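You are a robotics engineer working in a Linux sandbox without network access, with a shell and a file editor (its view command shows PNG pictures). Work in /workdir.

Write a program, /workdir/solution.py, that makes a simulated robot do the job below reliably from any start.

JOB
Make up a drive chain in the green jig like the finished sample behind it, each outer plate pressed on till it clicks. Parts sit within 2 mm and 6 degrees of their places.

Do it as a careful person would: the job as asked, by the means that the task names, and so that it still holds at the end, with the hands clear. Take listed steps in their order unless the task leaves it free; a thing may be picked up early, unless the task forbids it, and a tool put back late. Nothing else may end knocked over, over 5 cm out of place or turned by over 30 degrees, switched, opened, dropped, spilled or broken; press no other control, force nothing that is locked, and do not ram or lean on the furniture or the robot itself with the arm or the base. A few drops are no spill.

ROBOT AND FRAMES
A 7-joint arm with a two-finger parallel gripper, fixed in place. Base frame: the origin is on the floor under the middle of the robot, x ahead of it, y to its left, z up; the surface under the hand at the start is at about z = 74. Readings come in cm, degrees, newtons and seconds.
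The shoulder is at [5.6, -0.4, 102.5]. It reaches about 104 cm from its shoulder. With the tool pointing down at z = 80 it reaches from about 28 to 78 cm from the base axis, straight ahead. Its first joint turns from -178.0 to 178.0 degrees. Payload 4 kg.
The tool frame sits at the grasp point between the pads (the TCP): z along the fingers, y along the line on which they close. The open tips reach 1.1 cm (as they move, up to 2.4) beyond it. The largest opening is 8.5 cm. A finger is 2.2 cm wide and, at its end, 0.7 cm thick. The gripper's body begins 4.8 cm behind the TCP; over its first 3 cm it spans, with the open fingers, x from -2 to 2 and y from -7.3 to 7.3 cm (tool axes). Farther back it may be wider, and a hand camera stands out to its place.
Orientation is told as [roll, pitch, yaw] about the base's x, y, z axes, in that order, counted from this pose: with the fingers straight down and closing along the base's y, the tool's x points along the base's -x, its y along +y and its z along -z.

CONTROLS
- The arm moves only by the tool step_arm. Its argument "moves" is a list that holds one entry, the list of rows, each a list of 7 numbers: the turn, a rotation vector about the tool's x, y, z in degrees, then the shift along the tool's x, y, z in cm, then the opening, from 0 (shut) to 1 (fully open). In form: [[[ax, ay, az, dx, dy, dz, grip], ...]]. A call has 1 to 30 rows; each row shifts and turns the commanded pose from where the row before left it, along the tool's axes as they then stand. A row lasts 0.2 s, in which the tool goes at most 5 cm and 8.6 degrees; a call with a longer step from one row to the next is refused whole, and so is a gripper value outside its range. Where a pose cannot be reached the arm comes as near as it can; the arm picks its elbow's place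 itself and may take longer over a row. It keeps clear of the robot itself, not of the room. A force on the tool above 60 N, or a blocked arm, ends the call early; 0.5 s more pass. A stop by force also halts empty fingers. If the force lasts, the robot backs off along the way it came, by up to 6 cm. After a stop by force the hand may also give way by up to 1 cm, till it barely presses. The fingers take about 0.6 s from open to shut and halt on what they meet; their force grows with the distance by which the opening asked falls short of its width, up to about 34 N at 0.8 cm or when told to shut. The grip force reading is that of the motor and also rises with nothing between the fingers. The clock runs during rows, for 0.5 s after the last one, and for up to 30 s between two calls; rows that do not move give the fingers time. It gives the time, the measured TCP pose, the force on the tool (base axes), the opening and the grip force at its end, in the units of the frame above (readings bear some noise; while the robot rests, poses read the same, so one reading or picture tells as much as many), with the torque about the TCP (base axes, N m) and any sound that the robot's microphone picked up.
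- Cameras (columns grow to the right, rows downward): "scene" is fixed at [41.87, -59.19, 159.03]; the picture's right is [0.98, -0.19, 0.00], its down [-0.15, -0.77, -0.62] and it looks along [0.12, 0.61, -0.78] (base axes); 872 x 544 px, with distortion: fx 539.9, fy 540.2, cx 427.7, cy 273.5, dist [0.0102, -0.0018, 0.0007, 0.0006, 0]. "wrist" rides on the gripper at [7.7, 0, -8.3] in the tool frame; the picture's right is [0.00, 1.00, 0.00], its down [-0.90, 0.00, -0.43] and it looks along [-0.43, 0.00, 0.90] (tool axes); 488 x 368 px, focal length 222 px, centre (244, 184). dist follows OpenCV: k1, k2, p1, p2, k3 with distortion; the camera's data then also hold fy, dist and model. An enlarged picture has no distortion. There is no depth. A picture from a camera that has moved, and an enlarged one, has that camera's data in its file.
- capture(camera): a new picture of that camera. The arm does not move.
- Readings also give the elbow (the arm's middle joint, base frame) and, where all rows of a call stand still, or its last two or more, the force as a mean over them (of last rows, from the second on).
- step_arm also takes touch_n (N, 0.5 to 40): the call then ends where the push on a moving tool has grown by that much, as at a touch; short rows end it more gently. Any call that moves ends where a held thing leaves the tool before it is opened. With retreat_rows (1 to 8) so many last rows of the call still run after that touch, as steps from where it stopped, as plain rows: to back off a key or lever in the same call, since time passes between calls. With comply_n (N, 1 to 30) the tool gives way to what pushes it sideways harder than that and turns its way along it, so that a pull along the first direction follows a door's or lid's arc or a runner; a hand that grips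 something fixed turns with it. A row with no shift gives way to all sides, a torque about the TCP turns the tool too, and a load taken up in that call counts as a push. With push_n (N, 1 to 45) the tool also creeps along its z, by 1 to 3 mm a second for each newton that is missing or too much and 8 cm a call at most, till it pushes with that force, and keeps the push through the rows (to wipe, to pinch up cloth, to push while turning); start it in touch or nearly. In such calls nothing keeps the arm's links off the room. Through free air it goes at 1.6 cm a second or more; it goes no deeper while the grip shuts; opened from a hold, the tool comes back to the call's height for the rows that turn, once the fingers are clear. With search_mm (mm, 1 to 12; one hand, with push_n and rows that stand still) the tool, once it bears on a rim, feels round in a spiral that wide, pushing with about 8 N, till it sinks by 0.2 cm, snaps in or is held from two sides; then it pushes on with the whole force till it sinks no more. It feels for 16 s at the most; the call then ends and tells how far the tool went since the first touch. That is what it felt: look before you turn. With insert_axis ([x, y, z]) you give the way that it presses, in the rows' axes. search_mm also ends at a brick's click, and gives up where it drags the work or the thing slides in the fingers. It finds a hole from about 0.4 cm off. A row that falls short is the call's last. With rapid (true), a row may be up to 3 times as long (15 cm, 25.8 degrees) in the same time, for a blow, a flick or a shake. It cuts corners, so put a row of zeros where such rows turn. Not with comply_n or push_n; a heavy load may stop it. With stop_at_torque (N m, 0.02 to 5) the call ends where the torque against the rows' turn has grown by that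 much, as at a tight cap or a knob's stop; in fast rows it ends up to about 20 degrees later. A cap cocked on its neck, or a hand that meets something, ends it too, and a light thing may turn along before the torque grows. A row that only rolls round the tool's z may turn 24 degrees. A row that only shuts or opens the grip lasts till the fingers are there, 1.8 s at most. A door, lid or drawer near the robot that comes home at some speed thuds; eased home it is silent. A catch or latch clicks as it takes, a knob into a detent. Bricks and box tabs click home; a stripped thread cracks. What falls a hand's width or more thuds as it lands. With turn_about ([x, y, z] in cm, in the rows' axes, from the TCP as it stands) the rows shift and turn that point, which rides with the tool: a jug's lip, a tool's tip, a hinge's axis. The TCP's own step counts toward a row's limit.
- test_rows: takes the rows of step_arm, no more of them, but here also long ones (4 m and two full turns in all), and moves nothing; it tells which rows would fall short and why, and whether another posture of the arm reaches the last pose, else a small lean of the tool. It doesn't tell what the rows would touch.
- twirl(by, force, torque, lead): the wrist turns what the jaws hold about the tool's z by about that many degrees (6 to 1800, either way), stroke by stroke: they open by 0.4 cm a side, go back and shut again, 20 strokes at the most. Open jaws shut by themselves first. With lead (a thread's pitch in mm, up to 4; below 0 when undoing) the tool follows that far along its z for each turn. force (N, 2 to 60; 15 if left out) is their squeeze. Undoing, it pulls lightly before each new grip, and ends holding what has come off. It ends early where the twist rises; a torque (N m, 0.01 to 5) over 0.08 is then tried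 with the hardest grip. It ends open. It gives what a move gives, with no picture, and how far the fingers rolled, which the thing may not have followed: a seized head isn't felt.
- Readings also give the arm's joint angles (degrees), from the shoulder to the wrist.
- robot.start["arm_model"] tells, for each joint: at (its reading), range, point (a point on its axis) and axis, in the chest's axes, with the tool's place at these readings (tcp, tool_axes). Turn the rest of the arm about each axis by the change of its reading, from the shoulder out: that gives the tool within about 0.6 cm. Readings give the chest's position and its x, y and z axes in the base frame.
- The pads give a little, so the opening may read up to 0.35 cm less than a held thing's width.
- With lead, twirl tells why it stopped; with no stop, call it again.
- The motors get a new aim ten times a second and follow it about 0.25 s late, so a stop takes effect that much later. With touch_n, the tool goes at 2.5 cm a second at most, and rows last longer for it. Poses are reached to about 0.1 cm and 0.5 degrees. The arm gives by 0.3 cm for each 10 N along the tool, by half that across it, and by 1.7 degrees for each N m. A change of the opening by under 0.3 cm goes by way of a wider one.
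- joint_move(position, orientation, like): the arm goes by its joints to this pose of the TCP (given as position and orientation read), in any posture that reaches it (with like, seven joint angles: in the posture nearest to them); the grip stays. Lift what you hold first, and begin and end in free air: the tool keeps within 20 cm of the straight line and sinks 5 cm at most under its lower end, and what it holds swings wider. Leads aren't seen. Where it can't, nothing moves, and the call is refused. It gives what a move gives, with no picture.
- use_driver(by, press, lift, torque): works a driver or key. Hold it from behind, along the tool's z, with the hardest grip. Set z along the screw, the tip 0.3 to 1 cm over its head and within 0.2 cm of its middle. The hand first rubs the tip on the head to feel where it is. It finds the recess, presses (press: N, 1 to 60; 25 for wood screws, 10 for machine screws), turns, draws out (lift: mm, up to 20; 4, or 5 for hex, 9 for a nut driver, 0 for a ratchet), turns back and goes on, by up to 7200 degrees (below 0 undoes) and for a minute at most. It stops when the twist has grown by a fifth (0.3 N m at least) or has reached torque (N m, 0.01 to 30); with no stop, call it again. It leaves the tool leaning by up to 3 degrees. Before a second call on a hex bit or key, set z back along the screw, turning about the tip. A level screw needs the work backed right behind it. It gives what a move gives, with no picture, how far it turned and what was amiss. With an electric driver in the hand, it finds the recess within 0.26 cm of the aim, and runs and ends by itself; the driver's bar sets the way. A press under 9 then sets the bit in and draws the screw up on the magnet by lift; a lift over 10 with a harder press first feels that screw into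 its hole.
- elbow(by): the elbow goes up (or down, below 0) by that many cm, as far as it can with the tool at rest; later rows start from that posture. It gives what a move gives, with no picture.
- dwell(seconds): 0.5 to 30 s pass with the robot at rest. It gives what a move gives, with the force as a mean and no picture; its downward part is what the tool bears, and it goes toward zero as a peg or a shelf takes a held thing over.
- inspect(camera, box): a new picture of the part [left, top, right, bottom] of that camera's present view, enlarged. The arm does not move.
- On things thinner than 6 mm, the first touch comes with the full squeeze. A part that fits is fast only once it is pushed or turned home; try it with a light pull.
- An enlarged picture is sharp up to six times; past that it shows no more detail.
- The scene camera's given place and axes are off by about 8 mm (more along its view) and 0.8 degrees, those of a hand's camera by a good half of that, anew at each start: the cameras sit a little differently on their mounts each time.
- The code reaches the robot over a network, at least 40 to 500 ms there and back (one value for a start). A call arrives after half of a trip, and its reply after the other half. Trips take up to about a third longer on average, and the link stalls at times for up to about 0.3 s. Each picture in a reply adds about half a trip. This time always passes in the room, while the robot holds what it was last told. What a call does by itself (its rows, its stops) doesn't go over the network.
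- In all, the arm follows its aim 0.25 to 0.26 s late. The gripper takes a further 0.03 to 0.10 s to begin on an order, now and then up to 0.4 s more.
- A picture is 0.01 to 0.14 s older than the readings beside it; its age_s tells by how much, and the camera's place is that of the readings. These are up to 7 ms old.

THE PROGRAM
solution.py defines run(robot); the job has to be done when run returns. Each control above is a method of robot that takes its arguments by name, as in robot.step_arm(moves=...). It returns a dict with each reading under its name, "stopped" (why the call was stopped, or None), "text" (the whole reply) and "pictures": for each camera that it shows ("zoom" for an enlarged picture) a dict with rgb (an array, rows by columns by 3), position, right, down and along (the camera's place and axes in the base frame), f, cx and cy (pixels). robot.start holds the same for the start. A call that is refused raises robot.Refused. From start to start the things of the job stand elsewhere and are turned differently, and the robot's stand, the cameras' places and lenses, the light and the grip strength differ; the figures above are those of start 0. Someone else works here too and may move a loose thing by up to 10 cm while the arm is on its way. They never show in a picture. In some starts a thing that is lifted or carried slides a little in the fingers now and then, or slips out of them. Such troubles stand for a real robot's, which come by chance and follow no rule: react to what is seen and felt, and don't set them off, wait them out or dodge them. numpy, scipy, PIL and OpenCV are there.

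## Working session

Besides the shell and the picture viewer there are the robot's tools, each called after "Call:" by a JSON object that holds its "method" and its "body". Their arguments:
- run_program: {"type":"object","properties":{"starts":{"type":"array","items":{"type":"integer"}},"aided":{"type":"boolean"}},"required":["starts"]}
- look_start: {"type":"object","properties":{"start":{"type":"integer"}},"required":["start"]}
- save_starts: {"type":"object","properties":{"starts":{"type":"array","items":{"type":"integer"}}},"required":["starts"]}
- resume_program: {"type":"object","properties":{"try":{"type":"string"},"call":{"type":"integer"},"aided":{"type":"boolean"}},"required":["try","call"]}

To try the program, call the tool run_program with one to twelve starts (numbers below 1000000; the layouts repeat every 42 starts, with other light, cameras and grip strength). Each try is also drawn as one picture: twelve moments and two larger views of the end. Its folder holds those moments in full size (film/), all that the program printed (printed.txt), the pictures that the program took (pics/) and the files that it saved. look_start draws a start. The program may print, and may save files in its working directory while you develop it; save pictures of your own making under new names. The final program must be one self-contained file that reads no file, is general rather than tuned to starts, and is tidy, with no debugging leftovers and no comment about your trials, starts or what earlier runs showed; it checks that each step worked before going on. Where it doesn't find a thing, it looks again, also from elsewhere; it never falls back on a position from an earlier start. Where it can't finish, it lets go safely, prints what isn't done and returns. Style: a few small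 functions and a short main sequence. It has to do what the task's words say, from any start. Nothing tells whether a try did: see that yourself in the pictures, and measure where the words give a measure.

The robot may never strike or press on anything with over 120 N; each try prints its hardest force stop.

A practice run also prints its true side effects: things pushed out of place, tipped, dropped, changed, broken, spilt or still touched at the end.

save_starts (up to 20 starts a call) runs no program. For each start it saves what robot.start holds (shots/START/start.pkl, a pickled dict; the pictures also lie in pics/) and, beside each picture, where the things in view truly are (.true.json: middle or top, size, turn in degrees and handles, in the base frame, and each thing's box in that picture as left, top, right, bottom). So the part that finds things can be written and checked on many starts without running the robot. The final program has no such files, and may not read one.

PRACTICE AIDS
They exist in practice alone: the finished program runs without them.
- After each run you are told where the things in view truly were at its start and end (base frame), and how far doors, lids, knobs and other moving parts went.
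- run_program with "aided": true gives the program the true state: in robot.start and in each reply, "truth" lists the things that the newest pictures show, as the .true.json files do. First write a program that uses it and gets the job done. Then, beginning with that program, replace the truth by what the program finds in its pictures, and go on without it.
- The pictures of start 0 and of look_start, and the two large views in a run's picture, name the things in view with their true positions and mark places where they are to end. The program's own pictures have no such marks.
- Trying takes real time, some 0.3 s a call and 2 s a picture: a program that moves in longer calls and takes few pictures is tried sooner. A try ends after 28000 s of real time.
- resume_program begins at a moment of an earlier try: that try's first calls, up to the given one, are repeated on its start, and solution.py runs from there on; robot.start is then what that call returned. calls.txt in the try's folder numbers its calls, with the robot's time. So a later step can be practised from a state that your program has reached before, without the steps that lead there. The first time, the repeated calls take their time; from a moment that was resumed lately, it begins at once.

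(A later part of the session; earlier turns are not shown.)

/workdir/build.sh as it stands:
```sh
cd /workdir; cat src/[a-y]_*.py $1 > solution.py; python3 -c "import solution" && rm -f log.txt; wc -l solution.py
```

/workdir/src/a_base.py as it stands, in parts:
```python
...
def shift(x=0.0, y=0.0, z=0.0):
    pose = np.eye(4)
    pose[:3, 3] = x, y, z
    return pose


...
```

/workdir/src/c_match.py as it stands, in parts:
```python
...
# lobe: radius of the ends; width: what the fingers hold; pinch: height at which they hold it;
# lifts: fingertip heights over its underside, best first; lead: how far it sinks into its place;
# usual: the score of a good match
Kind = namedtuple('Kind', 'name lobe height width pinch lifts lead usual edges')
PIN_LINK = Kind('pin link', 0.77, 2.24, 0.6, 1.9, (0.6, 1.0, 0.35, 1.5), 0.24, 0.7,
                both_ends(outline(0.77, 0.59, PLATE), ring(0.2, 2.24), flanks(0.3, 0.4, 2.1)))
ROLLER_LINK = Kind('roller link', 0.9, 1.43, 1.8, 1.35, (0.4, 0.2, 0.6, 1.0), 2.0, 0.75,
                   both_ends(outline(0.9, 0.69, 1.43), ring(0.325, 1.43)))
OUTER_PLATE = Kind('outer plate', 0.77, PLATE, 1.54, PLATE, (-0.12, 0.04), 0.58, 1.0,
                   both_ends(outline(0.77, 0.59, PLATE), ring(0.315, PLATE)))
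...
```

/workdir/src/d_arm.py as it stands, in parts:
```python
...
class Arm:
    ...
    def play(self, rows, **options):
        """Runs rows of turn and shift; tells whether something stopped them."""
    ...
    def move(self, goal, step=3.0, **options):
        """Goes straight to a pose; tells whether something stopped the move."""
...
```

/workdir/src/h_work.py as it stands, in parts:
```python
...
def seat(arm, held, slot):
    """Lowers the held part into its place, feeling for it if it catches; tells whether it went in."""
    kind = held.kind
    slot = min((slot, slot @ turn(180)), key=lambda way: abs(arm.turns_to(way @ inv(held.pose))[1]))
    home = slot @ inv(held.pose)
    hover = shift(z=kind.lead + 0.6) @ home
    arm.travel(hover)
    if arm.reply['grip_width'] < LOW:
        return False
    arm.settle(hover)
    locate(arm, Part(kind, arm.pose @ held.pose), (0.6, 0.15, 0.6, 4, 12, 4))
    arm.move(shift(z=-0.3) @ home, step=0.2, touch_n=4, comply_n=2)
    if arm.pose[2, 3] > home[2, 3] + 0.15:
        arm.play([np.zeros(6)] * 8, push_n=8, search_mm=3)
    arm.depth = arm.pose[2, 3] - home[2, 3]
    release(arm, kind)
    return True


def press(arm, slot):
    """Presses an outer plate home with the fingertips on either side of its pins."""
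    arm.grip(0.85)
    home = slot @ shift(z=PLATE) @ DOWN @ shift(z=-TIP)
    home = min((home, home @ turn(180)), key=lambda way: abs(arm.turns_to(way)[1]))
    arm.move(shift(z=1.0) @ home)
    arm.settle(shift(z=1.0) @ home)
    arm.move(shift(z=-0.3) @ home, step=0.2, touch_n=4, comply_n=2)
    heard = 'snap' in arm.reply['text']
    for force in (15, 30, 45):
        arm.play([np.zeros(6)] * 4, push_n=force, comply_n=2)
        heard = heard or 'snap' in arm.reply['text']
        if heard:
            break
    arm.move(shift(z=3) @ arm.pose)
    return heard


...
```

View /workdir/runs/011_start0/film.png

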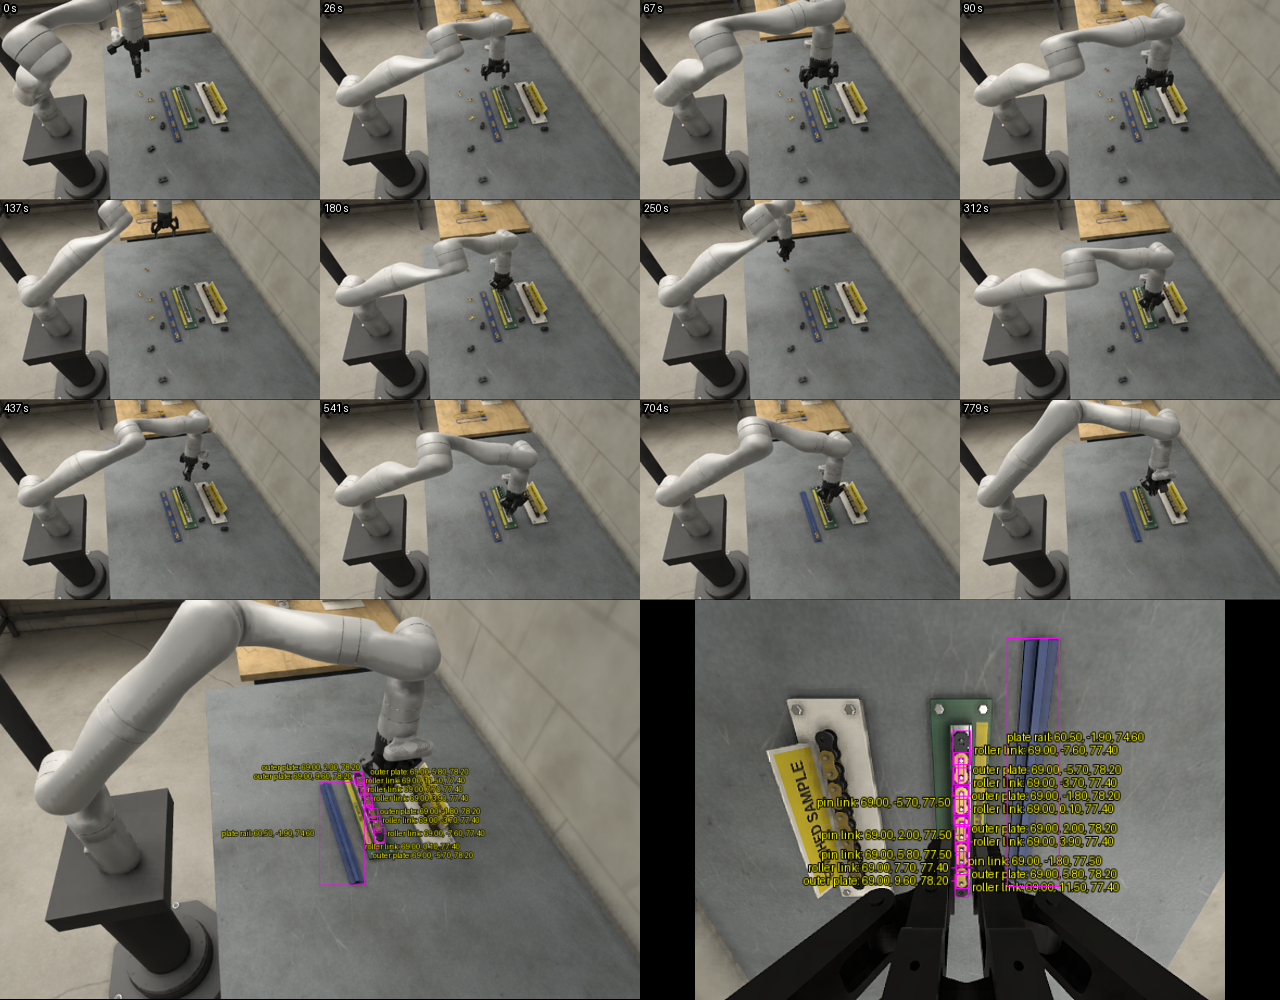

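```bash
cd /workdir; grep -v '   \. ' runs/011_start0/log.txt | grep -v 'match scan' | grep -E 'match|<|real' | cut -c1-210 | sed 's/  */ /g' | head -120
```

```text
[ 34 52.2] < calibrate jig [69.009, 1.963, 74.0, -90.011] mount [-0.16 -0.05 -0.27 -0.02 -0.07 0.25]
[ 50 71.2] < scan r o p o p
[ 65 89.8] < scan r o p o p r r r r o p o p o
[ 69 128.0] < scan r o p o p r r r r o p o p o r
[ 73 137.7] < scan r o p o p r r r r o p o p o r p
[ 76 145.4] match take pin link 0.69 off [-0.07 -0.07 0. 0.36 0. 0. ] at [ 47.54 15.17 74. -76.58] TRUE d[ 0.06 -0.07 -0.02] yaw 104.0 tilt 0 z [74.0, 76.2]
[ 84 157.1] < take cost 0.0 held [ 0. 0. 3.03 180. 0. 180. ]
[ 90 164.5] match seat pin link 0.37 off [-0.13 -0.02 0.44 -1.49 -6.91 -1.25] at [ 68.95 9.74 77.62 -91.77] TRUE d[ 0.02 -0.37 -0.43] yaw 90.0 tilt 0 z [77.2, 79.4]
[ 94 182.5] < seat True
[ 95 182.5] match fit pin link 0.69 off [ 0.1 -0.08 -0.19 0.61 -0.49 0.51] at [ 68.93 9.48 76.21 -89.4 ] TRUE d[0.08 0.11 0.17] yaw 90.0 tilt 0 z [76.4, 78.6]
[ 99 189.5] match take pin link 0.88 off [ 0. 0.04 0. -0.01 0. 0. ] at [51.19 -1.98 74. 19.1 ] TRUE d[ 0.01 -0.02 -0.02] yaw -161.0 tilt 0 z [74.0, 76.2]
[ 106 200.9] < take cost 0.0 held [ 0.02 0. 3.01 -0. 0. 180. ]
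[ 110 206.4] match seat pin link 0.42 off [ 0.12 0.06 0.14 -0.58 0.56 0.12] at [68.93 5.85 77.37 89.22] TRUE d[ 0.07 -0.16 -0.19] yaw -90.0 tilt 0 z [77.2, 79.4]
[ 113 212.7] < seat True
[ 114 212.7] match fit pin link 0.66 off [ 0.05 -0.03 -0.07 -0.04 0.97 -1.24] at [ 68.98 5.73 76.33 -90.06] TRUE d[-0. 0.09 0.05] yaw -90.0 tilt 0 z [76.4, 78.6]
[ 118 220.4] match take pin link 0.95 off [-0.03 -0.01 0. -0.2 0. 0. ] at [52.12 9.65 74. -7.08] TRUE d[-0.02 0.05 -0.02] yaw -7.0 tilt 0 z [74.0, 76.2]
[ 124 230.2] < take cost 0.0 held [ -0.03 0. 3.02 -0. 0. 180. ]
[ 129 237.5] match seat pin link 0.35 off [ 0.25 0.09 0.6 -1.7 10.09 1.18] at [68.89 2.26 77.86 88.3 ] TRUE d[ 0.09 -0.46 -0.56] yaw 90.0 tilt 1 z [77.3, 79.5]
[ 132 243.8] < seat True
[ 133 243.8] match fit pin link 0.70 off [-0. -0.09 -0. -0.14 1.27 -1.01] at [ 68.92 1.97 76.4 -90.16] TRUE d[ 0.06 0.06 -0.01] yaw 90.0 tilt 0 z [76.4, 78.6]
[ 137 251.1] match take pin link 0.72 off [-0. -0.02 0. -0.01 0. 0. ] at [ 54.55 33.99 74. -47.21] TRUE d[ 0.05 0.01 -0.02] yaw 133.0 tilt 0 z [74.0, 76.2]
[ 147 265.4] < take cost 0.0 held [ -0.03 0. 3.14 180. 0. 180. ]
[ 151 271.6] match seat pin link 0.32 off [ 0.27 -0.15 -0.57 -4. -2.37 -0.74] at [ 68.92 -2.14 76.58 -94.01] TRUE d[0.07 0.2 0.6 ] yaw 90.0 tilt 0 z [77.2, 79.4]
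[ 154 278.0] < seat True
[ 155 278.0] match fit pin link 0.69 off [ 0.05 -0.06 -0.1 0.42 -0.31 0.3 ] at [ 68.95 -1.9 76.3 -89.59] TRUE d[0.06 0.09 0.08] yaw 90.0 tilt 0 z [76.4, 78.6]
[ 159 285.8] match take pin link 0.96 off [0.03 0.05 0. 0.57 0. 0. ] at [ 75.8 -2.24 74. -40.41] TRUE d[-0. 0.04 -0.02] yaw 140.0 tilt 0 z [74.0, 76.2]
[ 166 296.9] < take cost 0.0 held [ -0.04 0. 3.01 -0. 0. 180. ]
[ 171 304.9] match seat pin link 0.38 off [ 0.22 0.07 0.37 -0.99 6. 0.95] at [68.91 -5.49 77.54 89.51] TRUE d[ 0.07 -0.33 -0.35] yaw -90.0 tilt 0 z [77.2, 79.4]
[ 174 311.3] < seat True
[ 175 311.3] match fit pin link 0.56 off [ 0.13 -0.03 -0.45 -0.87 3.06 -1.16] at [ 68.98 -5.79 75.95 -90.88] TRUE d[0. 0.25 0.44] yaw -90.0 tilt 0 z [76.4, 78.6]
[ 179 318.0] match take roller link 0.92 off [-0.02 0.01 0. 0.38 0. 0. ] at [ 47.32 -19.19 74. 23.89] TRUE d[ 0.08 -0.01 -0.02] yaw -156.0 tilt 0 z [74.0, 75.4]
[ 187 329.6] < take cost 0.0 held [ 0.01 0. 2.73 -0. 0. 180. ]
[ 191 335.6] match seat roller link 0.65 off [ 0.02 0.08 -0.15 -0.27 -0.69 1.44] at [68.98 11.49 79.13 89.73] TRUE d[0. 0.02 0.05] yaw -90.0 tilt 0 z [79.2, 80.6]
[ 194 343.6] < seat True
[ 195 343.6] match fit roller link 0.54 off [ 0.18 -0.33 0.38 0.28 -12. -12. ] at [ 68.68 11.3 77.02 -89.73] TRUE d[ 0.17 0.05 -0.31] yaw -90.0 tilt 0 z [76.6, 78.1]
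[ 199 349.6] match take roller link 0.86 off [0.01 0.02 0. 0.17 0. 0. ] at [55.07 -8.22 74. 60.06] TRUE d[ 0.03 0.02 -0.02] yaw -120.0 tilt 0 z [74.0, 75.4]
[ 205 359.0] < take cost 0.0 held [ 0.02 0. 2.84 -0. 0. 180. ]
[ 211 366.1] match seat roller link 0.62 off [-0.1 0.09 -0.38 -0.01 1.03 1. ] at [68.95 7.54 78.88 90.1 ] TRUE d[0.03 0.05 0.1 ] yaw -90.0 tilt 0 z [79.0, 80.5]
[ 215 383.1] < seat True
[ 216 383.1] match fit roller link 0.60 off [ 0.16 -0.12 -0.19 0.1 4.91 -2.83] at [ 68.89 7.52 76.45 -89.91] TRUE d[0.08 0.24 0.24] yaw -90.0 tilt 0 z [76.6, 78.1]
[ 220 390.6] match take roller link 0.89 off [-0.01 0.02 0. 0.74 0. 0. ] at [ 49.62 -33.69 74. 3.34] TRUE d[-0.02 -0.01 -0.02] yaw -177.0 tilt 0 z [74.0, 75.4]
[ 227 401.4] < take cost 0.0 held [ 0. 0. 2.8 -0. 0. 180. ]
[ 232 408.8] match seat roller link 0.63 off [ 0.03 0.05 -0.01 0.56 -0.11 1.26] at [68.92 3.92 79.18 90.16] TRUE d[ 0.06 -0.01 0.01] yaw -91.0 tilt 0 z [79.2, 80.6]
[ 235 417.0] < seat True
[ 236 417.0] match fit roller link 0.56 off [-0.02 -0.09 0.02 0.51 3.74 -1.86] at [ 68.92 3.89 76.66 -89.5 ] TRUE d[0.05 0.06 0.03] yaw -90.0 tilt 0 z [76.6, 78.1]
[ 240 424.7] match take roller link 0.80 off [-0. 0.03 0. -0.86 0. 0. ] at [ 74.45 14.44 74. -40.51] TRUE d[ 0.05 0.06 -0.02] yaw 141.0 tilt 0 z [74.0, 75.4]
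[ 247 435.6] < take cost 3.0 held [ 0.01 0. 3.5 -0. 0. 180. ]
[ 252 443.5] match seat roller link 0.65 off [-0.02 -0.04 -0.08 -0.86 0.01 -2.64] at [69.04 -0.01 79.26 89.14] TRUE d[-0.01 0.01 0.03] yaw -91.0 tilt 0 z [79.3, 80.7]
[ 255 451.8] < seat True
[ 256 451.8] match fit roller link 0.50 off [ 0.26 0.05 0.11 -0.78 -4.98 2.61] at [ 69.06 -0.2 76.75 -90.79] TRUE d[-0.03 0.24 -0.06] yaw -91.0 tilt 0 z [76.6, 78.1]
[ 260 458.0] match take roller link 0.88 off [0.05 0.02 0. 0.77 0. 0. ] at [75.55 -8.64 74. 24.55] TRUE d[ 0.05 0.04 -0.02] yaw -156.0 tilt 0 z [74.0, 75.4]
[ 266 467.5] < take cost 0.0 held [ -0.02 0. 2.81 -0. 0. 180. ]
[ 272 475.1] match seat roller link 0.63 off [ 0.02 -0. -0.02 -0.44 0. -1.04] at [69.01 -3.72 79.18 89.56] TRUE d[0. 0.02 0.1 ] yaw -90.0 tilt 0 z [79.2, 80.7]
[ 275 483.3] < seat True
[ 276 483.3] match fit roller link 0.56 off [ 0.19 -0.15 0.17 -0.13 -7.12 -6.15] at [ 68.86 -3.94 76.81 -90.15] TRUE d[ 0.06 0.16 -0.11] yaw -90.0 tilt 0 z [76.6, 78.1]
[ 280 490.6] match take roller link 0.84 off [0.04 0.02 0. 0.93 0. 0. ] at [ 84.55 -16.05 74. -5.81] TRUE d[ 0.05 0.05 -0.02] yaw -7.0 tilt 0 z [74.0, 75.4]
[ 293 508.1] < take cost 24.0 held [ -0.48 -0.07 3.04 0.15 -20.1 179.85]
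[ 303 523.1] match take roller link 0.77 off [ 0.09 -0.29 0. 0.33 0. 0. ] at [ 53.47 -26.87 74. -22.94] TRUE d[ 0.03 0.07 -0.02] yaw -24.0 tilt 0 z [74.0, 75.4]
[ 312 535.9] < take cost 0.0 held [ 0.05 0. 2.78 -0. 0. 180. ]
[ 316 542.4] match seat roller link 0.72 off [-0.02 0.06 -0.08 0.28 0.12 1.05] at [68.91 -7.6 79.13 89.98] TRUE d[ 0.07 -0. 0.06] yaw 90.0 tilt 0 z [79.2, 80.6]
[ 319 550.5] < seat True
[ 320 550.5] match fit roller link 0.78 off [ 0.04 -0.05 -0.07 0.17 0.28 0.6 ] at [ 68.96 -7.61 76.57 -89.84] TRUE d[0.05 0.01 0.12] yaw 90.0 tilt 0 z [76.6, 78.1]
[ 324 556.0] match take outer plate 1.16 off [-0.04 -0.01 0. -0.11 0. 0. ] at [ 60.48 -1.93 75.2 -88.92] TRUE d[ 0.02 0.03 -0.02] yaw -89.0 tilt 0 z [75.2, 75.4]
[ 331 566.6] < take cost 0.0 held [ 0. 0. 2.26 180. 0. 180. ]
[ 335 571.2] match seat outer plate 0.66 off [ 0.04 -0.05 -0.12 0.08 -5.78 -1.71] at [ 68.91 9.55 79.04 -90.02] TRUE d[0.09 0.04 0.15] yaw -90.0 tilt 3 z [79.1, 79.5]
[ 338 577.2] < seat True
[ 339 577.2] match fit outer plate 0.90 off [ 0.01 -0.03 0.08 -0.41 -0.36 1.71] at [ 68.98 9.57 78.15 -90.42] TRUE d[0.03 0.03 0.03] yaw -90.0 tilt 0 z [78.2, 78.4]
[ 345 587.7] < press True
[ 346 587.7] match fit outer plate 0.72 off [ 0.04 -0.01 -0.07 -0.88 -1. 1.86] at [ 69. 9.54 78. -90.89] TRUE d[0.01 0.06 0.08] yaw -90.0 tilt 0 z [78.1, 78.3]
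[ 350 593.4] match take outer plate 1.16 off [-0.04 -0.02 0. 0.24 0. 0. ] at [ 60.36 4.67 75.2 -88.65] TRUE d[ 0.04 0.03 -0.02] yaw -89.0 tilt 0 z [75.2, 75.4]
[ 357 604.8] < take cost 0.0 held [ 0.05 0. 2.23 180. 0. 180. ]
[ 366 615.0] match seat outer plate 0.63 off [ 0.14 -0.04 -0.29 0.5 -6.74 -1.15] at [ 68.91 5.66 78.95 -89.51] TRUE d[0.08 0.13 0.33] yaw -90.0 tilt 2 z [79.2, 79.5]
[ 370 632.3] < seat True
[ 371 632.3] match fit outer plate 0.84 off [ 0.04 -0.08 0.11 -0.33 -0.67 0.75] at [ 68.93 5.73 78.18 -90.34] TRUE d[0.07 0.06 0. ] yaw -90.0 tilt 0 z [78.2, 78.4]
[ 377 642.1] < press True
[ 378 642.1] match fit outer plate 0.74 off [ 0.09 -0.01 -0.13 -0.57 -1.37 3.66] at [ 69. 5.68 77.94 -90.58] TRUE d[0. 0.12 0.15] yaw -90.0 tilt 0 z [78.1, 78.3]
[ 382 648.1] match take outer plate 1.16 off [-0.03 0.01 0. 0.14 0. 0. ] at [ 60.62 -8.53 75.2 -88.78] TRUE d[ 0.08 0.03 -0.02] yaw -89.0 tilt 0 z [75.2, 75.4]
[ 389 658.9] < take cost 0.0 held [ 0.01 0. 2.34 180. 0. 180. ]
[ 394 664.6] match seat outer plate 0.66 off [-0.03 -0.06 -0.02 -0.07 -3.75 -0.29] at [ 68.91 1.95 79.17 -89.85] TRUE d[ 0.09 -0.06 0.02] yaw -90.0 tilt 3 z [79.2, 79.5]
[ 397 671.0] < seat True
[ 398 671.0] match fit outer plate 0.85 off [ 0.02 -0.06 0.01 -0.64 -0.84 4.11] at [ 68.95 1.95 78.08 -90.65] TRUE d[0.06 0.05 0.01] yaw -90.0 tilt 0 z [78.1, 78.3]
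[ 406 684.5] < press False
[ 407 684.5] match fit outer plate 0.58 off [ 0.4 -0.18 -0.54 -0.58 -5.52 3.21] at [ 68.83 1.56 77.53 -90.59] TRUE d[0.08 0.43 0.56] yaw -90.0 tilt 3 z [78.1, 78.4]
[ 411 690.0] match take outer plate 1.15 off [-0.03 -0.04 0. 0.16 0. 0. ] at [ 60.21 11.25 75.2 -88.75] TRUE d[ 0.09 0.05 -0.02] yaw -89.0 tilt 0 z [75.2, 75.4]
[ 418 700.6] < take cost 0.0 held [ -0.04 0. 2.32 180. 0. 180. ]
[ 423 706.5] match seat outer plate 0.75 off [ 0.02 -0.05 -0. -0.44 -0.32 -0.43] at [ 68.98 -1.83 79.3 -90.14] TRUE d[ 0.02 0.03 -0.01] yaw -90.0 tilt 1 z [79.3, 79.6]
[ 426 712.9] < seat True
[ 427 712.9] match fit outer plate 0.86 off [-0.04 -0.08 0.18 -0.37 -0.47 1.64] at [ 68.93 -1.81 78.25 -90.38] TRUE d[ 0.07 0. -0.07] yaw -90.0 tilt 0 z [78.2, 78.4]
[ 437 727.4] < press True
[ 438 727.4] match fit outer plate 0.69 off [ 0.06 -0.02 -0.1 -0.51 -1.53 2.51] at [ 68.99 -1.91 77.97 -90.52] TRUE d[0.02 0.11 0.12] yaw -90.0 tilt 0 z [78.1, 78.3]
[ 442 736.8] match take outer plate 1.18 off [0.02 0.01 0. 0.12 0. 0. ] at [ 60.76 -15.17 75.2 -88.74] TRUE d[ 0.04 0.07 -0.02] yaw -89.0 tilt 0 z [75.2, 75.4]
[ 453 752.0] < take cost 0.0 held [ 0.05 0. 2.32 -0. 0. 180. ]
[ 458 758.3] match seat outer plate 0.80 off [-0.26 -0.05 -0.34 0.23 2.17 -3.84] at [ 68.98 -5.43 78.93 -89.47] TRUE d[ 0.01 -0.17 0.36] yaw -89.0 tilt 3 z [79.2, 79.6]
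[ 461 765.4] < seat True
[ 462 765.4] match fit outer plate 1.03 off [-0.04 0.01 -0.01 0.03 0.93 2.27] at [ 69.02 -5.62 78.06 -89.99] TRUE d[-0.01 0.02 0.13] yaw -90.0 tilt 0 z [78.2, 78.4]
[ 468 775.7] < press True
[ 469 775.7] match fit outer plate 0.70 off [-0.01 -0. -0.1 0.5 0.48 1.45] at [ 69. -5.65 77.97 -89.51] TRUE d[-0. -0.05 0.11] yaw -90.0 tilt 0 z [78.1, 78.3]
[ 470 778.5] real seconds 1133 cpu 91
```

```bash
cd /workdir; awk '$0 ~ /^\[ *(33[2-9]|34[0-6]|39[2-9]|40[0-7]|42[4-9]|43[0-8]) /' runs/011_start0/log.txt | grep '   \. ' | cut -c1-330 | sed 's/  */ /g'; echo; grep -E 'since the first|snap|< press|real' runs/011_start1/log.txt | cut -c1-300 | sed 's/  */ /g'
```

```text
[ 332 568.0] . 2 [60.39, -2.04, 84.35] F [1.4, -0.1, 0.2] w 1.54 j7 71.0 
[ 333 569.9] . 5 [69.03, 9.65, 84.52] F [0.2, 0.3, -0.5] w 1.54 j7 65.9 
[ 334 571.2] . 2 [68.96, 9.57, 81.42] F [0.5, 0.1, -0.1] w 1.54 j7 65.4 
[ 336 574.6] . 7 {'touch_n': 4, 'comply_n': 2} [69.03, 9.61, 80.45] F [0.2, -0.4, 0.7] w 1.54 j7 65.0 stopped in row 7: the force on the tool changed by as much as was asked; the commanded pose now lies on the row's line, as far along as the tool got
[ 337 575.9] . 1 [69.03, 9.61, 80.47] F [0.2, 0.0, -0.4] w 2.38 j7 65.0 mean force: [-0.07, 0.3, -0.04]
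[ 338 577.2] . 2 [69.02, 9.71, 83.29] F [-0.2, 0.4, -0.2] w 2.38 j7 65.7 
[ 340 580.0] . 1 [69.02, 9.7, 83.27] F [0.2, -0.4, -0.1] w 0.84 j7 65.7 mean force: [0.07, 0.03, 0.17]
[ 341 581.1] . 1 [69.1, 9.44, 81.77] F [-0.4, 0.6, 0.0] w 0.84 j7 65.6 
[ 342 582.2] . 1 {'comply_n': 25} [69.0, 9.56, 81.64] F [-0.4, -0.2, 0.3] w 0.84 j7 65.4 
[ 343 584.6] . 7 {'touch_n': 4, 'comply_n': 2} [69.01, 9.59, 80.78] F [-1.0, -0.2, 0.7] w 0.84 j7 65.3 heard: snap|stopped in row 7: the force on the tool changed by as much as was asked; the commanded pose now lies on the row's line, as far along as the tool got
[ 344 586.4] . 4 {'push_n': 15, 'comply_n': 2} [69.1, 9.6, 80.72] F [-2.9, 0.1, 14.6] w 0.91 j7 65.2 mean force: [-3.23, -0.84, 11.17]
[ 345 587.7] . 2 [68.89, 9.71, 82.64] F [-0.8, -0.1, 0.2] w 0.85 j7 65.8 
[ 392 663.4] . 2 [69.03, 2.13, 81.55] F [-0.1, 0.2, -0.1] w 1.57 j7 73.3 
[ 393 664.6] . 1 {'comply_n': 25} [68.98, 1.9, 81.53] F [0.0, 0.4, -0.5] w 1.57 j7 74.2 
[ 395 668.2] . 8 {'touch_n': 4, 'comply_n': 2} [68.99, 1.97, 80.46] F [0.0, 0.7, 0.6] w 1.57 j7 72.9 heard: snap|stopped in row 8: the force on the tool changed by as much as was asked; the commanded pose now lies on the row's line, as far along as the tool got
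[ 396 669.5] . 1 [68.99, 1.96, 80.44] F [0.0, 0.2, 0.7] w 2.53 j7 73.0 mean force: [0.24, 0.23, 0.29]
[ 397 671.0] . 3 [69.13, 1.92, 83.34] F [-0.5, -0.3, 0.1] w 2.53 j7 73.8 
[ 399 673.6] . 1 [69.13, 1.92, 83.34] F [0.4, -0.7, 0.1] w 0.82 j7 73.8 mean force: [-0.07, -0.09, -0.04]
[ 400 674.7] . 1 [69.0, 2.02, 81.93] F [0.0, 0.4, -0.1] w 0.82 j7 73.3 
[ 401 675.8] . 1 {'comply_n': 25} [68.99, 2.01, 81.62] F [-0.2, -0.7, -0.8] w 0.82 j7 74.1 
[ 402 678.3] . 7 {'touch_n': 4, 'comply_n': 2} [69.03, 1.86, 80.75] F [-0.2, -0.9, 1.6] w 0.82 j7 74.0 stopped in row 7: the force on the tool changed by as much as was asked; the commanded pose now lies on the row's line, as far along as the tool got
[ 403 680.0] . 4 {'push_n': 15, 'comply_n': 2} [69.08, 1.88, 80.71] F [-3.4, 0.0, 15.5] w 0.87 j7 73.9 mean force: [-3.49, -0.38, 12.18]
[ 404 681.7] . 4 {'push_n': 30, 'comply_n': 2} [69.05, 1.9, 80.68] F [-3.6, -0.6, 29.0] w 0.87 j7 73.5 mean force: [-4.72, -0.39, 25.84]
[ 405 683.4] . 4 {'push_n': 45, 'comply_n': 2} [69.04, 1.89, 80.67] F [-2.2, -0.5, 44.7] w 0.87 j7 73.6 mean force: [-5.0, -0.26, 39.9]
[ 406 684.5] . 1 [68.7, 1.9, 80.81] F [5.4, -2.0, 6.2] w 0.94 j7 73.6 
[ 424 710.3] . 8 {'touch_n': 4, 'comply_n': 2} [68.97, -1.78, 80.47] F [0.0, -0.1, 1.2] w 1.54 j7 77.6 stopped in row 8: the force on the tool changed by as much as was asked; the commanded pose now lies on the row's line, as far along as the tool got
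[ 425 711.6] . 1 [68.97, -1.77, 80.46] F [0.6, 0.1, 0.8] w 2.42 j7 77.6 mean force: [0.17, -0.16, 0.1]
[ 426 712.9] . 2 [68.79, -1.76, 83.47] F [-0.3, -0.6, 0.3] w 2.42 j7 78.1 
[ 428 715.3] . 1 [68.8, -1.77, 83.39] F [1.1, 0.2, 0.8] w 0.83 j7 78.1 mean force: [0.0, 0.02, 0.09]
[ 429 716.4] . 1 [69.16, -1.81, 81.79] F [-0.7, 0.0, 0.4] w 0.83 j7 78.1 
[ 430 717.5] . 1 {'comply_n': 25} [69.04, -1.95, 81.7] F [-0.8, -0.5, 0.1] w 0.83 j7 78.1 
[ 431 718.6] . 1 {'comply_n': 25} [68.96, -1.78, 81.7] F [0.8, 1.0, 0.6] w 0.83 j7 78.1 
[ 432 719.7] . 1 {'comply_n': 25} [69.07, -1.85, 81.72] F [-0.6, -0.4, -0.4] w 0.83 j7 78.0 
[ 433 720.8] . 1 {'comply_n': 25} [68.96, -1.94, 81.71] F [0.0, 0.8, 0.3] w 0.83 j7 78.4 
[ 434 722.0] . 1 {'comply_n': 25} [69.06, -1.83, 81.77] F [0.6, 0.1, -0.7] w 0.83 j7 78.0 
[ 435 724.4] . 7 {'touch_n': 4, 'comply_n': 2} [68.98, -1.81, 80.79] F [0.9, 0.4, -0.4] w 0.83 j7 77.8 heard: snap|stopped in row 7: the force on the tool changed by as much as was asked; the commanded pose now lies on the row's line, as far along as the tool got
[ 436 726.1] . 4 {'push_n': 15, 'comply_n': 2} [69.08, -1.77, 80.72] F [-3.7, -0.9, 14.7] w 0.83 j7 77.6 mean force: [-3.23, 0.01, 11.95]
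[ 437 727.4] . 2 [68.99, -1.79, 82.76] F [-0.6, 0.0, -0.8] w 0.83 j7 78.2 

[ 166 266.7] . 8 {'push_n': 8, 'search_mm': 3} [63.9, -0.6, 79.34] F [0.5, -0.8, 0.8] w 0.63 j7 75.2 mean force: [-1.99, 0.35, 7.33]|the tool went since the first touch: [-0.2, 0.08, -0.16]|stopped in row 8: it sank and bears again, or is held from two sides; the commanded pose is now the measur
[ 322 480.3] . 7 {'touch_n': 4, 'comply_n': 2} [64.13, 14.71, 80.77] F [0.5, -0.1, 0.3] w 0.86 j7 62.5 heard: snap|stopped in row 7: the force on the tool changed by as much as was asked; the commanded pose now lies on the row's line, as far along as the tool got
[ 324 482.8] < press True
[ 352 517.0] . 7 {'touch_n': 4, 'comply_n': 2} [64.1, 10.86, 80.73] F [-0.6, -0.8, 0.0] w 0.85 j7 65.9 heard: snap|stopped in row 7: the force on the tool changed by as much as was asked; the commanded pose now lies on the row's line, as far along as the tool got
[ 354 519.5] < press True
[ 380 553.9] . 7 {'touch_n': 4, 'comply_n': 2} [64.07, 6.94, 80.75] F [0.7, 0.3, 0.0] w 0.85 j7 69.7 heard: snap|stopped in row 7: the force on the tool changed by as much as was asked; the commanded pose now lies on the row's line, as far along as the tool got
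[ 382 556.7] < press True
[ 407 586.6] . 7 {'touch_n': 4, 'comply_n': 2} [64.07, 3.19, 80.73] F [0.1, 0.2, 0.7] w 0.86 j7 73.1 heard: snap|stopped in row 7: the force on the tool changed by as much as was asked; the commanded pose now lies on the row's line, as far along as the tool got
[ 409 589.2] < press True
[ 426 622.6] . 8 {'push_n': 8, 'search_mm': 3} [63.91, -0.57, 80.54] F [0.5, -0.1, 1.6] w 1.53 j7 76.5 mean force: [-0.27, 0.01, 7.64]|the tool went since the first touch: [-0.17, -0.01, 0.07]|stopped in row 8: it sank and bears again, or is held from two sides; the commanded pose is now the mea
[ 433 631.7] . 7 {'touch_n': 4, 'comply_n': 2} [64.08, -0.63, 80.75] F [-0.1, 0.1, 0.7] w 0.85 j7 77.2 heard: snap|stopped in row 7: the force on the tool changed by as much as was asked; the commanded pose now lies on the row's line, as far along as the tool got
[ 435 634.3] < press True
[ 437 636.8] real seconds 958 cpu 89
```

```bash
cd /workdir; for d in runs/010_* runs/011_*; do echo $d $(stat -c '%y' $d/solution.py $d/pics/000_scene.png $(ls $d/pics/*.png | tail -1) $d/film.png | cut -c12-19); done; ps aux --sort=-%cpu | head -5 | cut -c1-150; head -12 runs/011_start1/calls.txt | cut -c1-200; awk '$0 ~ /^\[ *(9[5-9]|1[01][0-9]|12[0-4]) /' runs/011_start1/log.txt | cut -c1-130
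```

```text
runs/010_start0 00:08:15 00:00:00 00:00:00 00:00:00
runs/010_start17 00:07:45 00:00:00 00:00:00 00:00:00
runs/010_start2 00:07:44 00:00:00 00:00:00 00:00:00
runs/010_start20 00:07:49 00:00:00 00:00:00 00:00:00
runs/010_start33 00:07:44 00:00:00 00:00:00 00:00:00
runs/010_start5 00:08:15 00:00:00 00:00:00 00:00:00
runs/011_start0 00:21:03 00:00:00 00:00:00 00:00:00
runs/011_start1 00:21:03 00:00:00 00:00:00 00:00:00
USER       PID %CPU %MEM    VSZ   RSS TTY      STAT START   TIME COMMAND
root      2190  0.5  0.0      0     0 ?        I    00:05   0:11 [kdamond.0]
root         1  0.4  0.3  67220 13076 ?        S<Ll Dec21   0:32 /process_api --firecracker-init --addr 0.0.0.0:2024 --max-ws-buffer-size 32768 --bloc
root       446  0.0  0.0   5544  1104 ?        Sl   Dec21   0:02 line_io_tools/binary_backend --uid 1000 --gid 1000 --startup-timeout 60 --env {"AWS_C
1 8.9 s step_arm
2 10.4 s step_arm
3 11.3 s step_arm
4 11.6 s capture
5 13.7 s step_arm
6 13.9 s inspect
7 14.7 s inspect
8 17.3 s step_arm
9 18.3 s step_arm
10 18.5 s inspect
11 20.0 s step_arm
12 21.9 s step_arm
[  95  159.2]    . 1  [59.52, 36.91, 84.54] F [0.2, 0.6, -0.4] w 1.86 j7 15.5 
[  96  159.2]   match take pin link 0.90 off [0.01 0.02 0.   0.04 0.   0.  ] at [59.42 36.9  74.   58.  ] TRUE d[-0.02  0.   -0.02
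[  97  161.2]    . 2  [59.36, 36.93, 79.63] F [-0.2, 0.0, 0.4] w 1.86 j7 14.8 
[  98  162.2]    . 1 {'comply_n': 25} [59.37, 36.85, 79.63] F [-0.3, 0.3, -0.4] w 1.86 j7 14.3 
[  99  163.1]    . 1 {'comply_n': 25} [59.44, 36.89, 79.53] F [-0.3, 0.7, -0.7] w 1.86 j7 14.4 
[ 100  165.0]    . 6 {'touch_n': 6} [59.51, 36.89, 77.08] F [0.5, -0.1, 0.9] w 1.86 j7 14.8 
[ 101  165.9]    . 1 {'comply_n': 25} [59.37, 36.93, 76.94] F [-0.1, -0.8, -0.2] w 1.86 j7 14.7 
[ 102  167.1]    . 1  [59.39, 36.94, 76.96] F [0.0, 0.9, 0.2] w 0.61 j7 14.7 mean force: [-0.11, -0.1, 0.0]
[ 103  168.4]    . 3  [59.38, 36.93, 77.99] F [0.4, -1.0, -0.3] w 0.61 j7 14.8 
[ 104  169.4]    . 1  [59.4, 36.87, 80.64] F [-0.3, 0.6, 0.7] w 0.61 j7 15.0 
[ 104  169.4] < take cost 0.0 held [ -0.01   0.     2.94  -0.     0.   180.  ]
[ 104  169.4] > seat pin link
[ 105  170.7]    . 2  [59.41, 36.88, 84.37] F [-0.2, -0.4, -0.2] w 0.61 j7 15.6 
[ 106  173.2]    . 9  [63.99, 10.91, 84.47] F [0.1, 0.7, 0.1] w 0.61 j7 64.7 
[ 107  174.4]    . 2  [64.23, 10.86, 80.22] F [0.0, 0.6, 0.7] w 0.61 j7 63.8 
[ 108  175.4]    . 1 {'comply_n': 25} [63.99, 10.74, 80.09] F [-0.9, -0.6, 0.0] w 0.61 j7 63.7 
[ 109  176.4]    . 1 {'comply_n': 25} [64.09, 10.85, 80.3] F [0.5, -0.5, -0.2] w 0.61 j7 64.1 
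[ 110  176.4]   match seat pin link 0.41 off [-0.05 -0.03 -0.09 -0.15  1.72  0.06] at [64.13 10.78 77.27 90.25] TRUE d[-0.02 -0.01
[ 111  179.4]    . 7 {'touch_n': 4, 'comply_n': 2} [64.05, 10.88, 79.38] F [-0.2, -0.2, 0.9] w 0.61 j7 63.9 stopped in row 7: the 
[ 112  180.5]    . 1  [64.05, 10.88, 79.38] F [0.6, 0.0, 0.2] w 1.46 j7 63.9 mean force: [0.02, 0.05, 0.08]
[ 113  181.8]    . 3  [64.06, 10.82, 82.36] F [-0.7, -0.2, 0.7] w 1.46 j7 64.6 
[ 113  181.8] < seat True
[ 114  181.8]   match fit pin link 0.70 off [ 0.07 -0.01 -0.16 -0.05 -1.42  0.15] at [ 64.07  10.74  76.24 -90.  ] TRUE d[-0.07  0
[ 114  181.8] > fit pin link
[ 114  181.8] > fetch pin link
[ 114  181.8] > take pin link
[ 115  183.9]    . 1  [64.06, 10.88, 84.6] F [0.0, 0.4, -1.0] w 1.88 j7 65.1 
[ 116  186.2]    . 8  [71.56, 14.37, 84.39] F [0.0, -0.3, 0.1] w 1.88 j7 16.3 
[ 117  187.1]    . 1  [71.43, 14.45, 84.47] F [-0.1, 0.6, 0.0] w 1.88 j7 15.6 
[ 118  187.1]   match take pin link 0.91 off [ 0.01 -0.    0.   -0.14  0.    0.  ] at [71.51 14.42 74.   32.89] TRUE d[-0.01 -0.02
[ 119  189.3]    . 2  [71.56, 14.33, 79.62] F [-0.2, 1.0, 0.5] w 1.88 j7 15.8 
[ 120  190.2]    . 1 {'comply_n': 25} [71.45, 14.41, 79.64] F [0.0, 0.4, 0.8] w 1.88 j7 15.5 
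[ 121  192.1]    . 6 {'touch_n': 6} [71.51, 14.36, 77.01] F [-0.2, 0.5, -0.5] w 1.88 j7 15.3 
[ 122  193.2]    . 1  [71.56, 14.38, 77.05] F [0.4, 1.2, 0.2] w 0.6 j7 15.5 mean force: [0.0, -0.01, 0.07]
[ 123  194.3]    . 2  [71.61, 14.39, 78.06] F [-0.5, -0.4, -0.4] w 0.6 j7 15.5 
[ 124  195.4]    . 1  [71.54, 14.39, 80.52] F [0.6, 0.3, 0.7] w 0.6 j7 15.7 
[ 124  195.4] < take cost 0.0 held [ -0.     0.     3.01  -0.     0.   180.  ]
[ 124  195.4] > seat pin link
```

```bash
cd /workdir; cat > depth.py <<'EOF'
import re,sys
for f in sys.argv[1:]:
    out=[]
    for l in open(f):
        if '< take' in l and 'held [' in l: hz=float(l.split('held [')[1].split()[2])
        if '> seat' in l: k=l.split('> seat ')[1].strip(); base={'p':76.4,'r':76.64,'o':78.07}[k[0]]; ins=True; out.append(' '+k[0]+':')
        if '< seat' in l: ins=False
        if 'comply_n\': 2}' in l and 'touch' in l and ins: out.append(f"{float(l.split('} [')[1].split(']')[0].split(',')[2])-hz-base:.2f}"+('' if 'stopped' in l else '(free)'))
        if 'search_mm' in l: out.append(f"->{float(l.split('} [')[1].split(']')[0].split(',')[2])-hz-base:.2f}")
    print(f.split('/')[1],''.join(out))
EOF
python3 depth.py runs/011*/log.txt; grep search_mm runs/011_start0/log.txt | cut -c1-420 | sed 's/  */ /g'
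```

```text
011_start0  p:0.23->0.02 p:0.06 p:-0.05(free) p:-0.03(free) p:0.01 r:0.02 r:0.22->0.24 r:0.00 r:0.00 r:-0.01 r:0.00 o:0.12 o:0.17->0.30 o:0.05 o:0.08 o:0.10
011_start1  p:0.02 p:0.04 p:0.05 p:0.12 p:0.19->-0.01 r:-0.03 r:-0.03 r:0.01 r:-0.05 r:-0.05 r:0.00 o:0.09 o:0.12 o:0.13 o:0.13 o:0.30->0.12
[ 92 179.7] . 8 {'push_n': 8, 'search_mm': 3} [68.92, 9.62, 79.45] F [0.3, 1.3, 0.8] w 0.6 j7 55.2 mean force: [-0.7, -0.95, 7.45]|the tool went since the first touch: [-0.21, 0.1, -0.19]|stopped in row 8: it sank and bears again, or is held from two sides; the commanded pose is now the measured one
[ 213 380.3] . 8 {'push_n': 8, 'search_mm': 3} [68.9, 7.58, 79.72] F [1.1, 0.3, 0.8] w 1.8 j7 58.8 mean force: [-1.99, 0.08, 7.43]|the tool went since the first touch: [-0.17, -0.02, 0.03]|stopped in row 8: it sank and bears again, or is held from two sides; the commanded pose is now the measured one
[ 368 628.9] . 8 {'push_n': 8, 'search_mm': 3} [68.69, 5.69, 80.6] F [2.2, -0.2, 0.3] w 1.59 j7 68.5 mean force: [-1.24, -0.33, 7.57]|the tool went since the first touch: [-0.34, -0.11, 0.16]|stopped in row 8: it sank and bears again, or is held from two sides; the commanded pose is now the measured one
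```

```bash
cd /workdir; python3 - <<'EOF'
s=open('src/c_match.py').read()
s=s.replace("""lead: how far it sinks into its place;
# usual: the score of a good match""","""lead: how far it sinks into its place;
# slack: how far short of that it counts as engaged; usual: the score of a good match""")
s=s.replace("lifts lead usual","lifts lead slack usual").replace("0.24, 0.7,","0.24, 0.14, 0.7,").replace("2.0, 0.75,","2.0, 0.7, 0.75,").replace("(-0.12, 0.04), 0.58, 1.0,","(-0.24, 0.04), 0.58, 0.42, 1.0,")
open('src/c_match.py','w').write(s)
s=open('src/h_work.py').read()
s=s.replace("home[2, 3] + 0.15:","home[2, 3] + kind.slack:")
s=s.replace("""    for force in (15, 30, 45):
        arm.play([np.zeros(6)] * 4, push_n=force, comply_n=2)
        heard = heard or 'snap' in arm.reply['text']
        if heard:
            break
    arm.move(shift(z=3) @ arm.pose)
""","""    for force in (15, 30):
        if not heard:
            arm.play([np.zeros(6)] * 4, push_n=force, comply_n=2)
            heard = 'snap' in arm.reply['text']
    arm.move(shift(z=4) @ arm.pose, step=1.5)
""")
open('src/h_work.py','w').write(s)
EOF
sh build.sh harness.py
```

```text
814 solution.py
```

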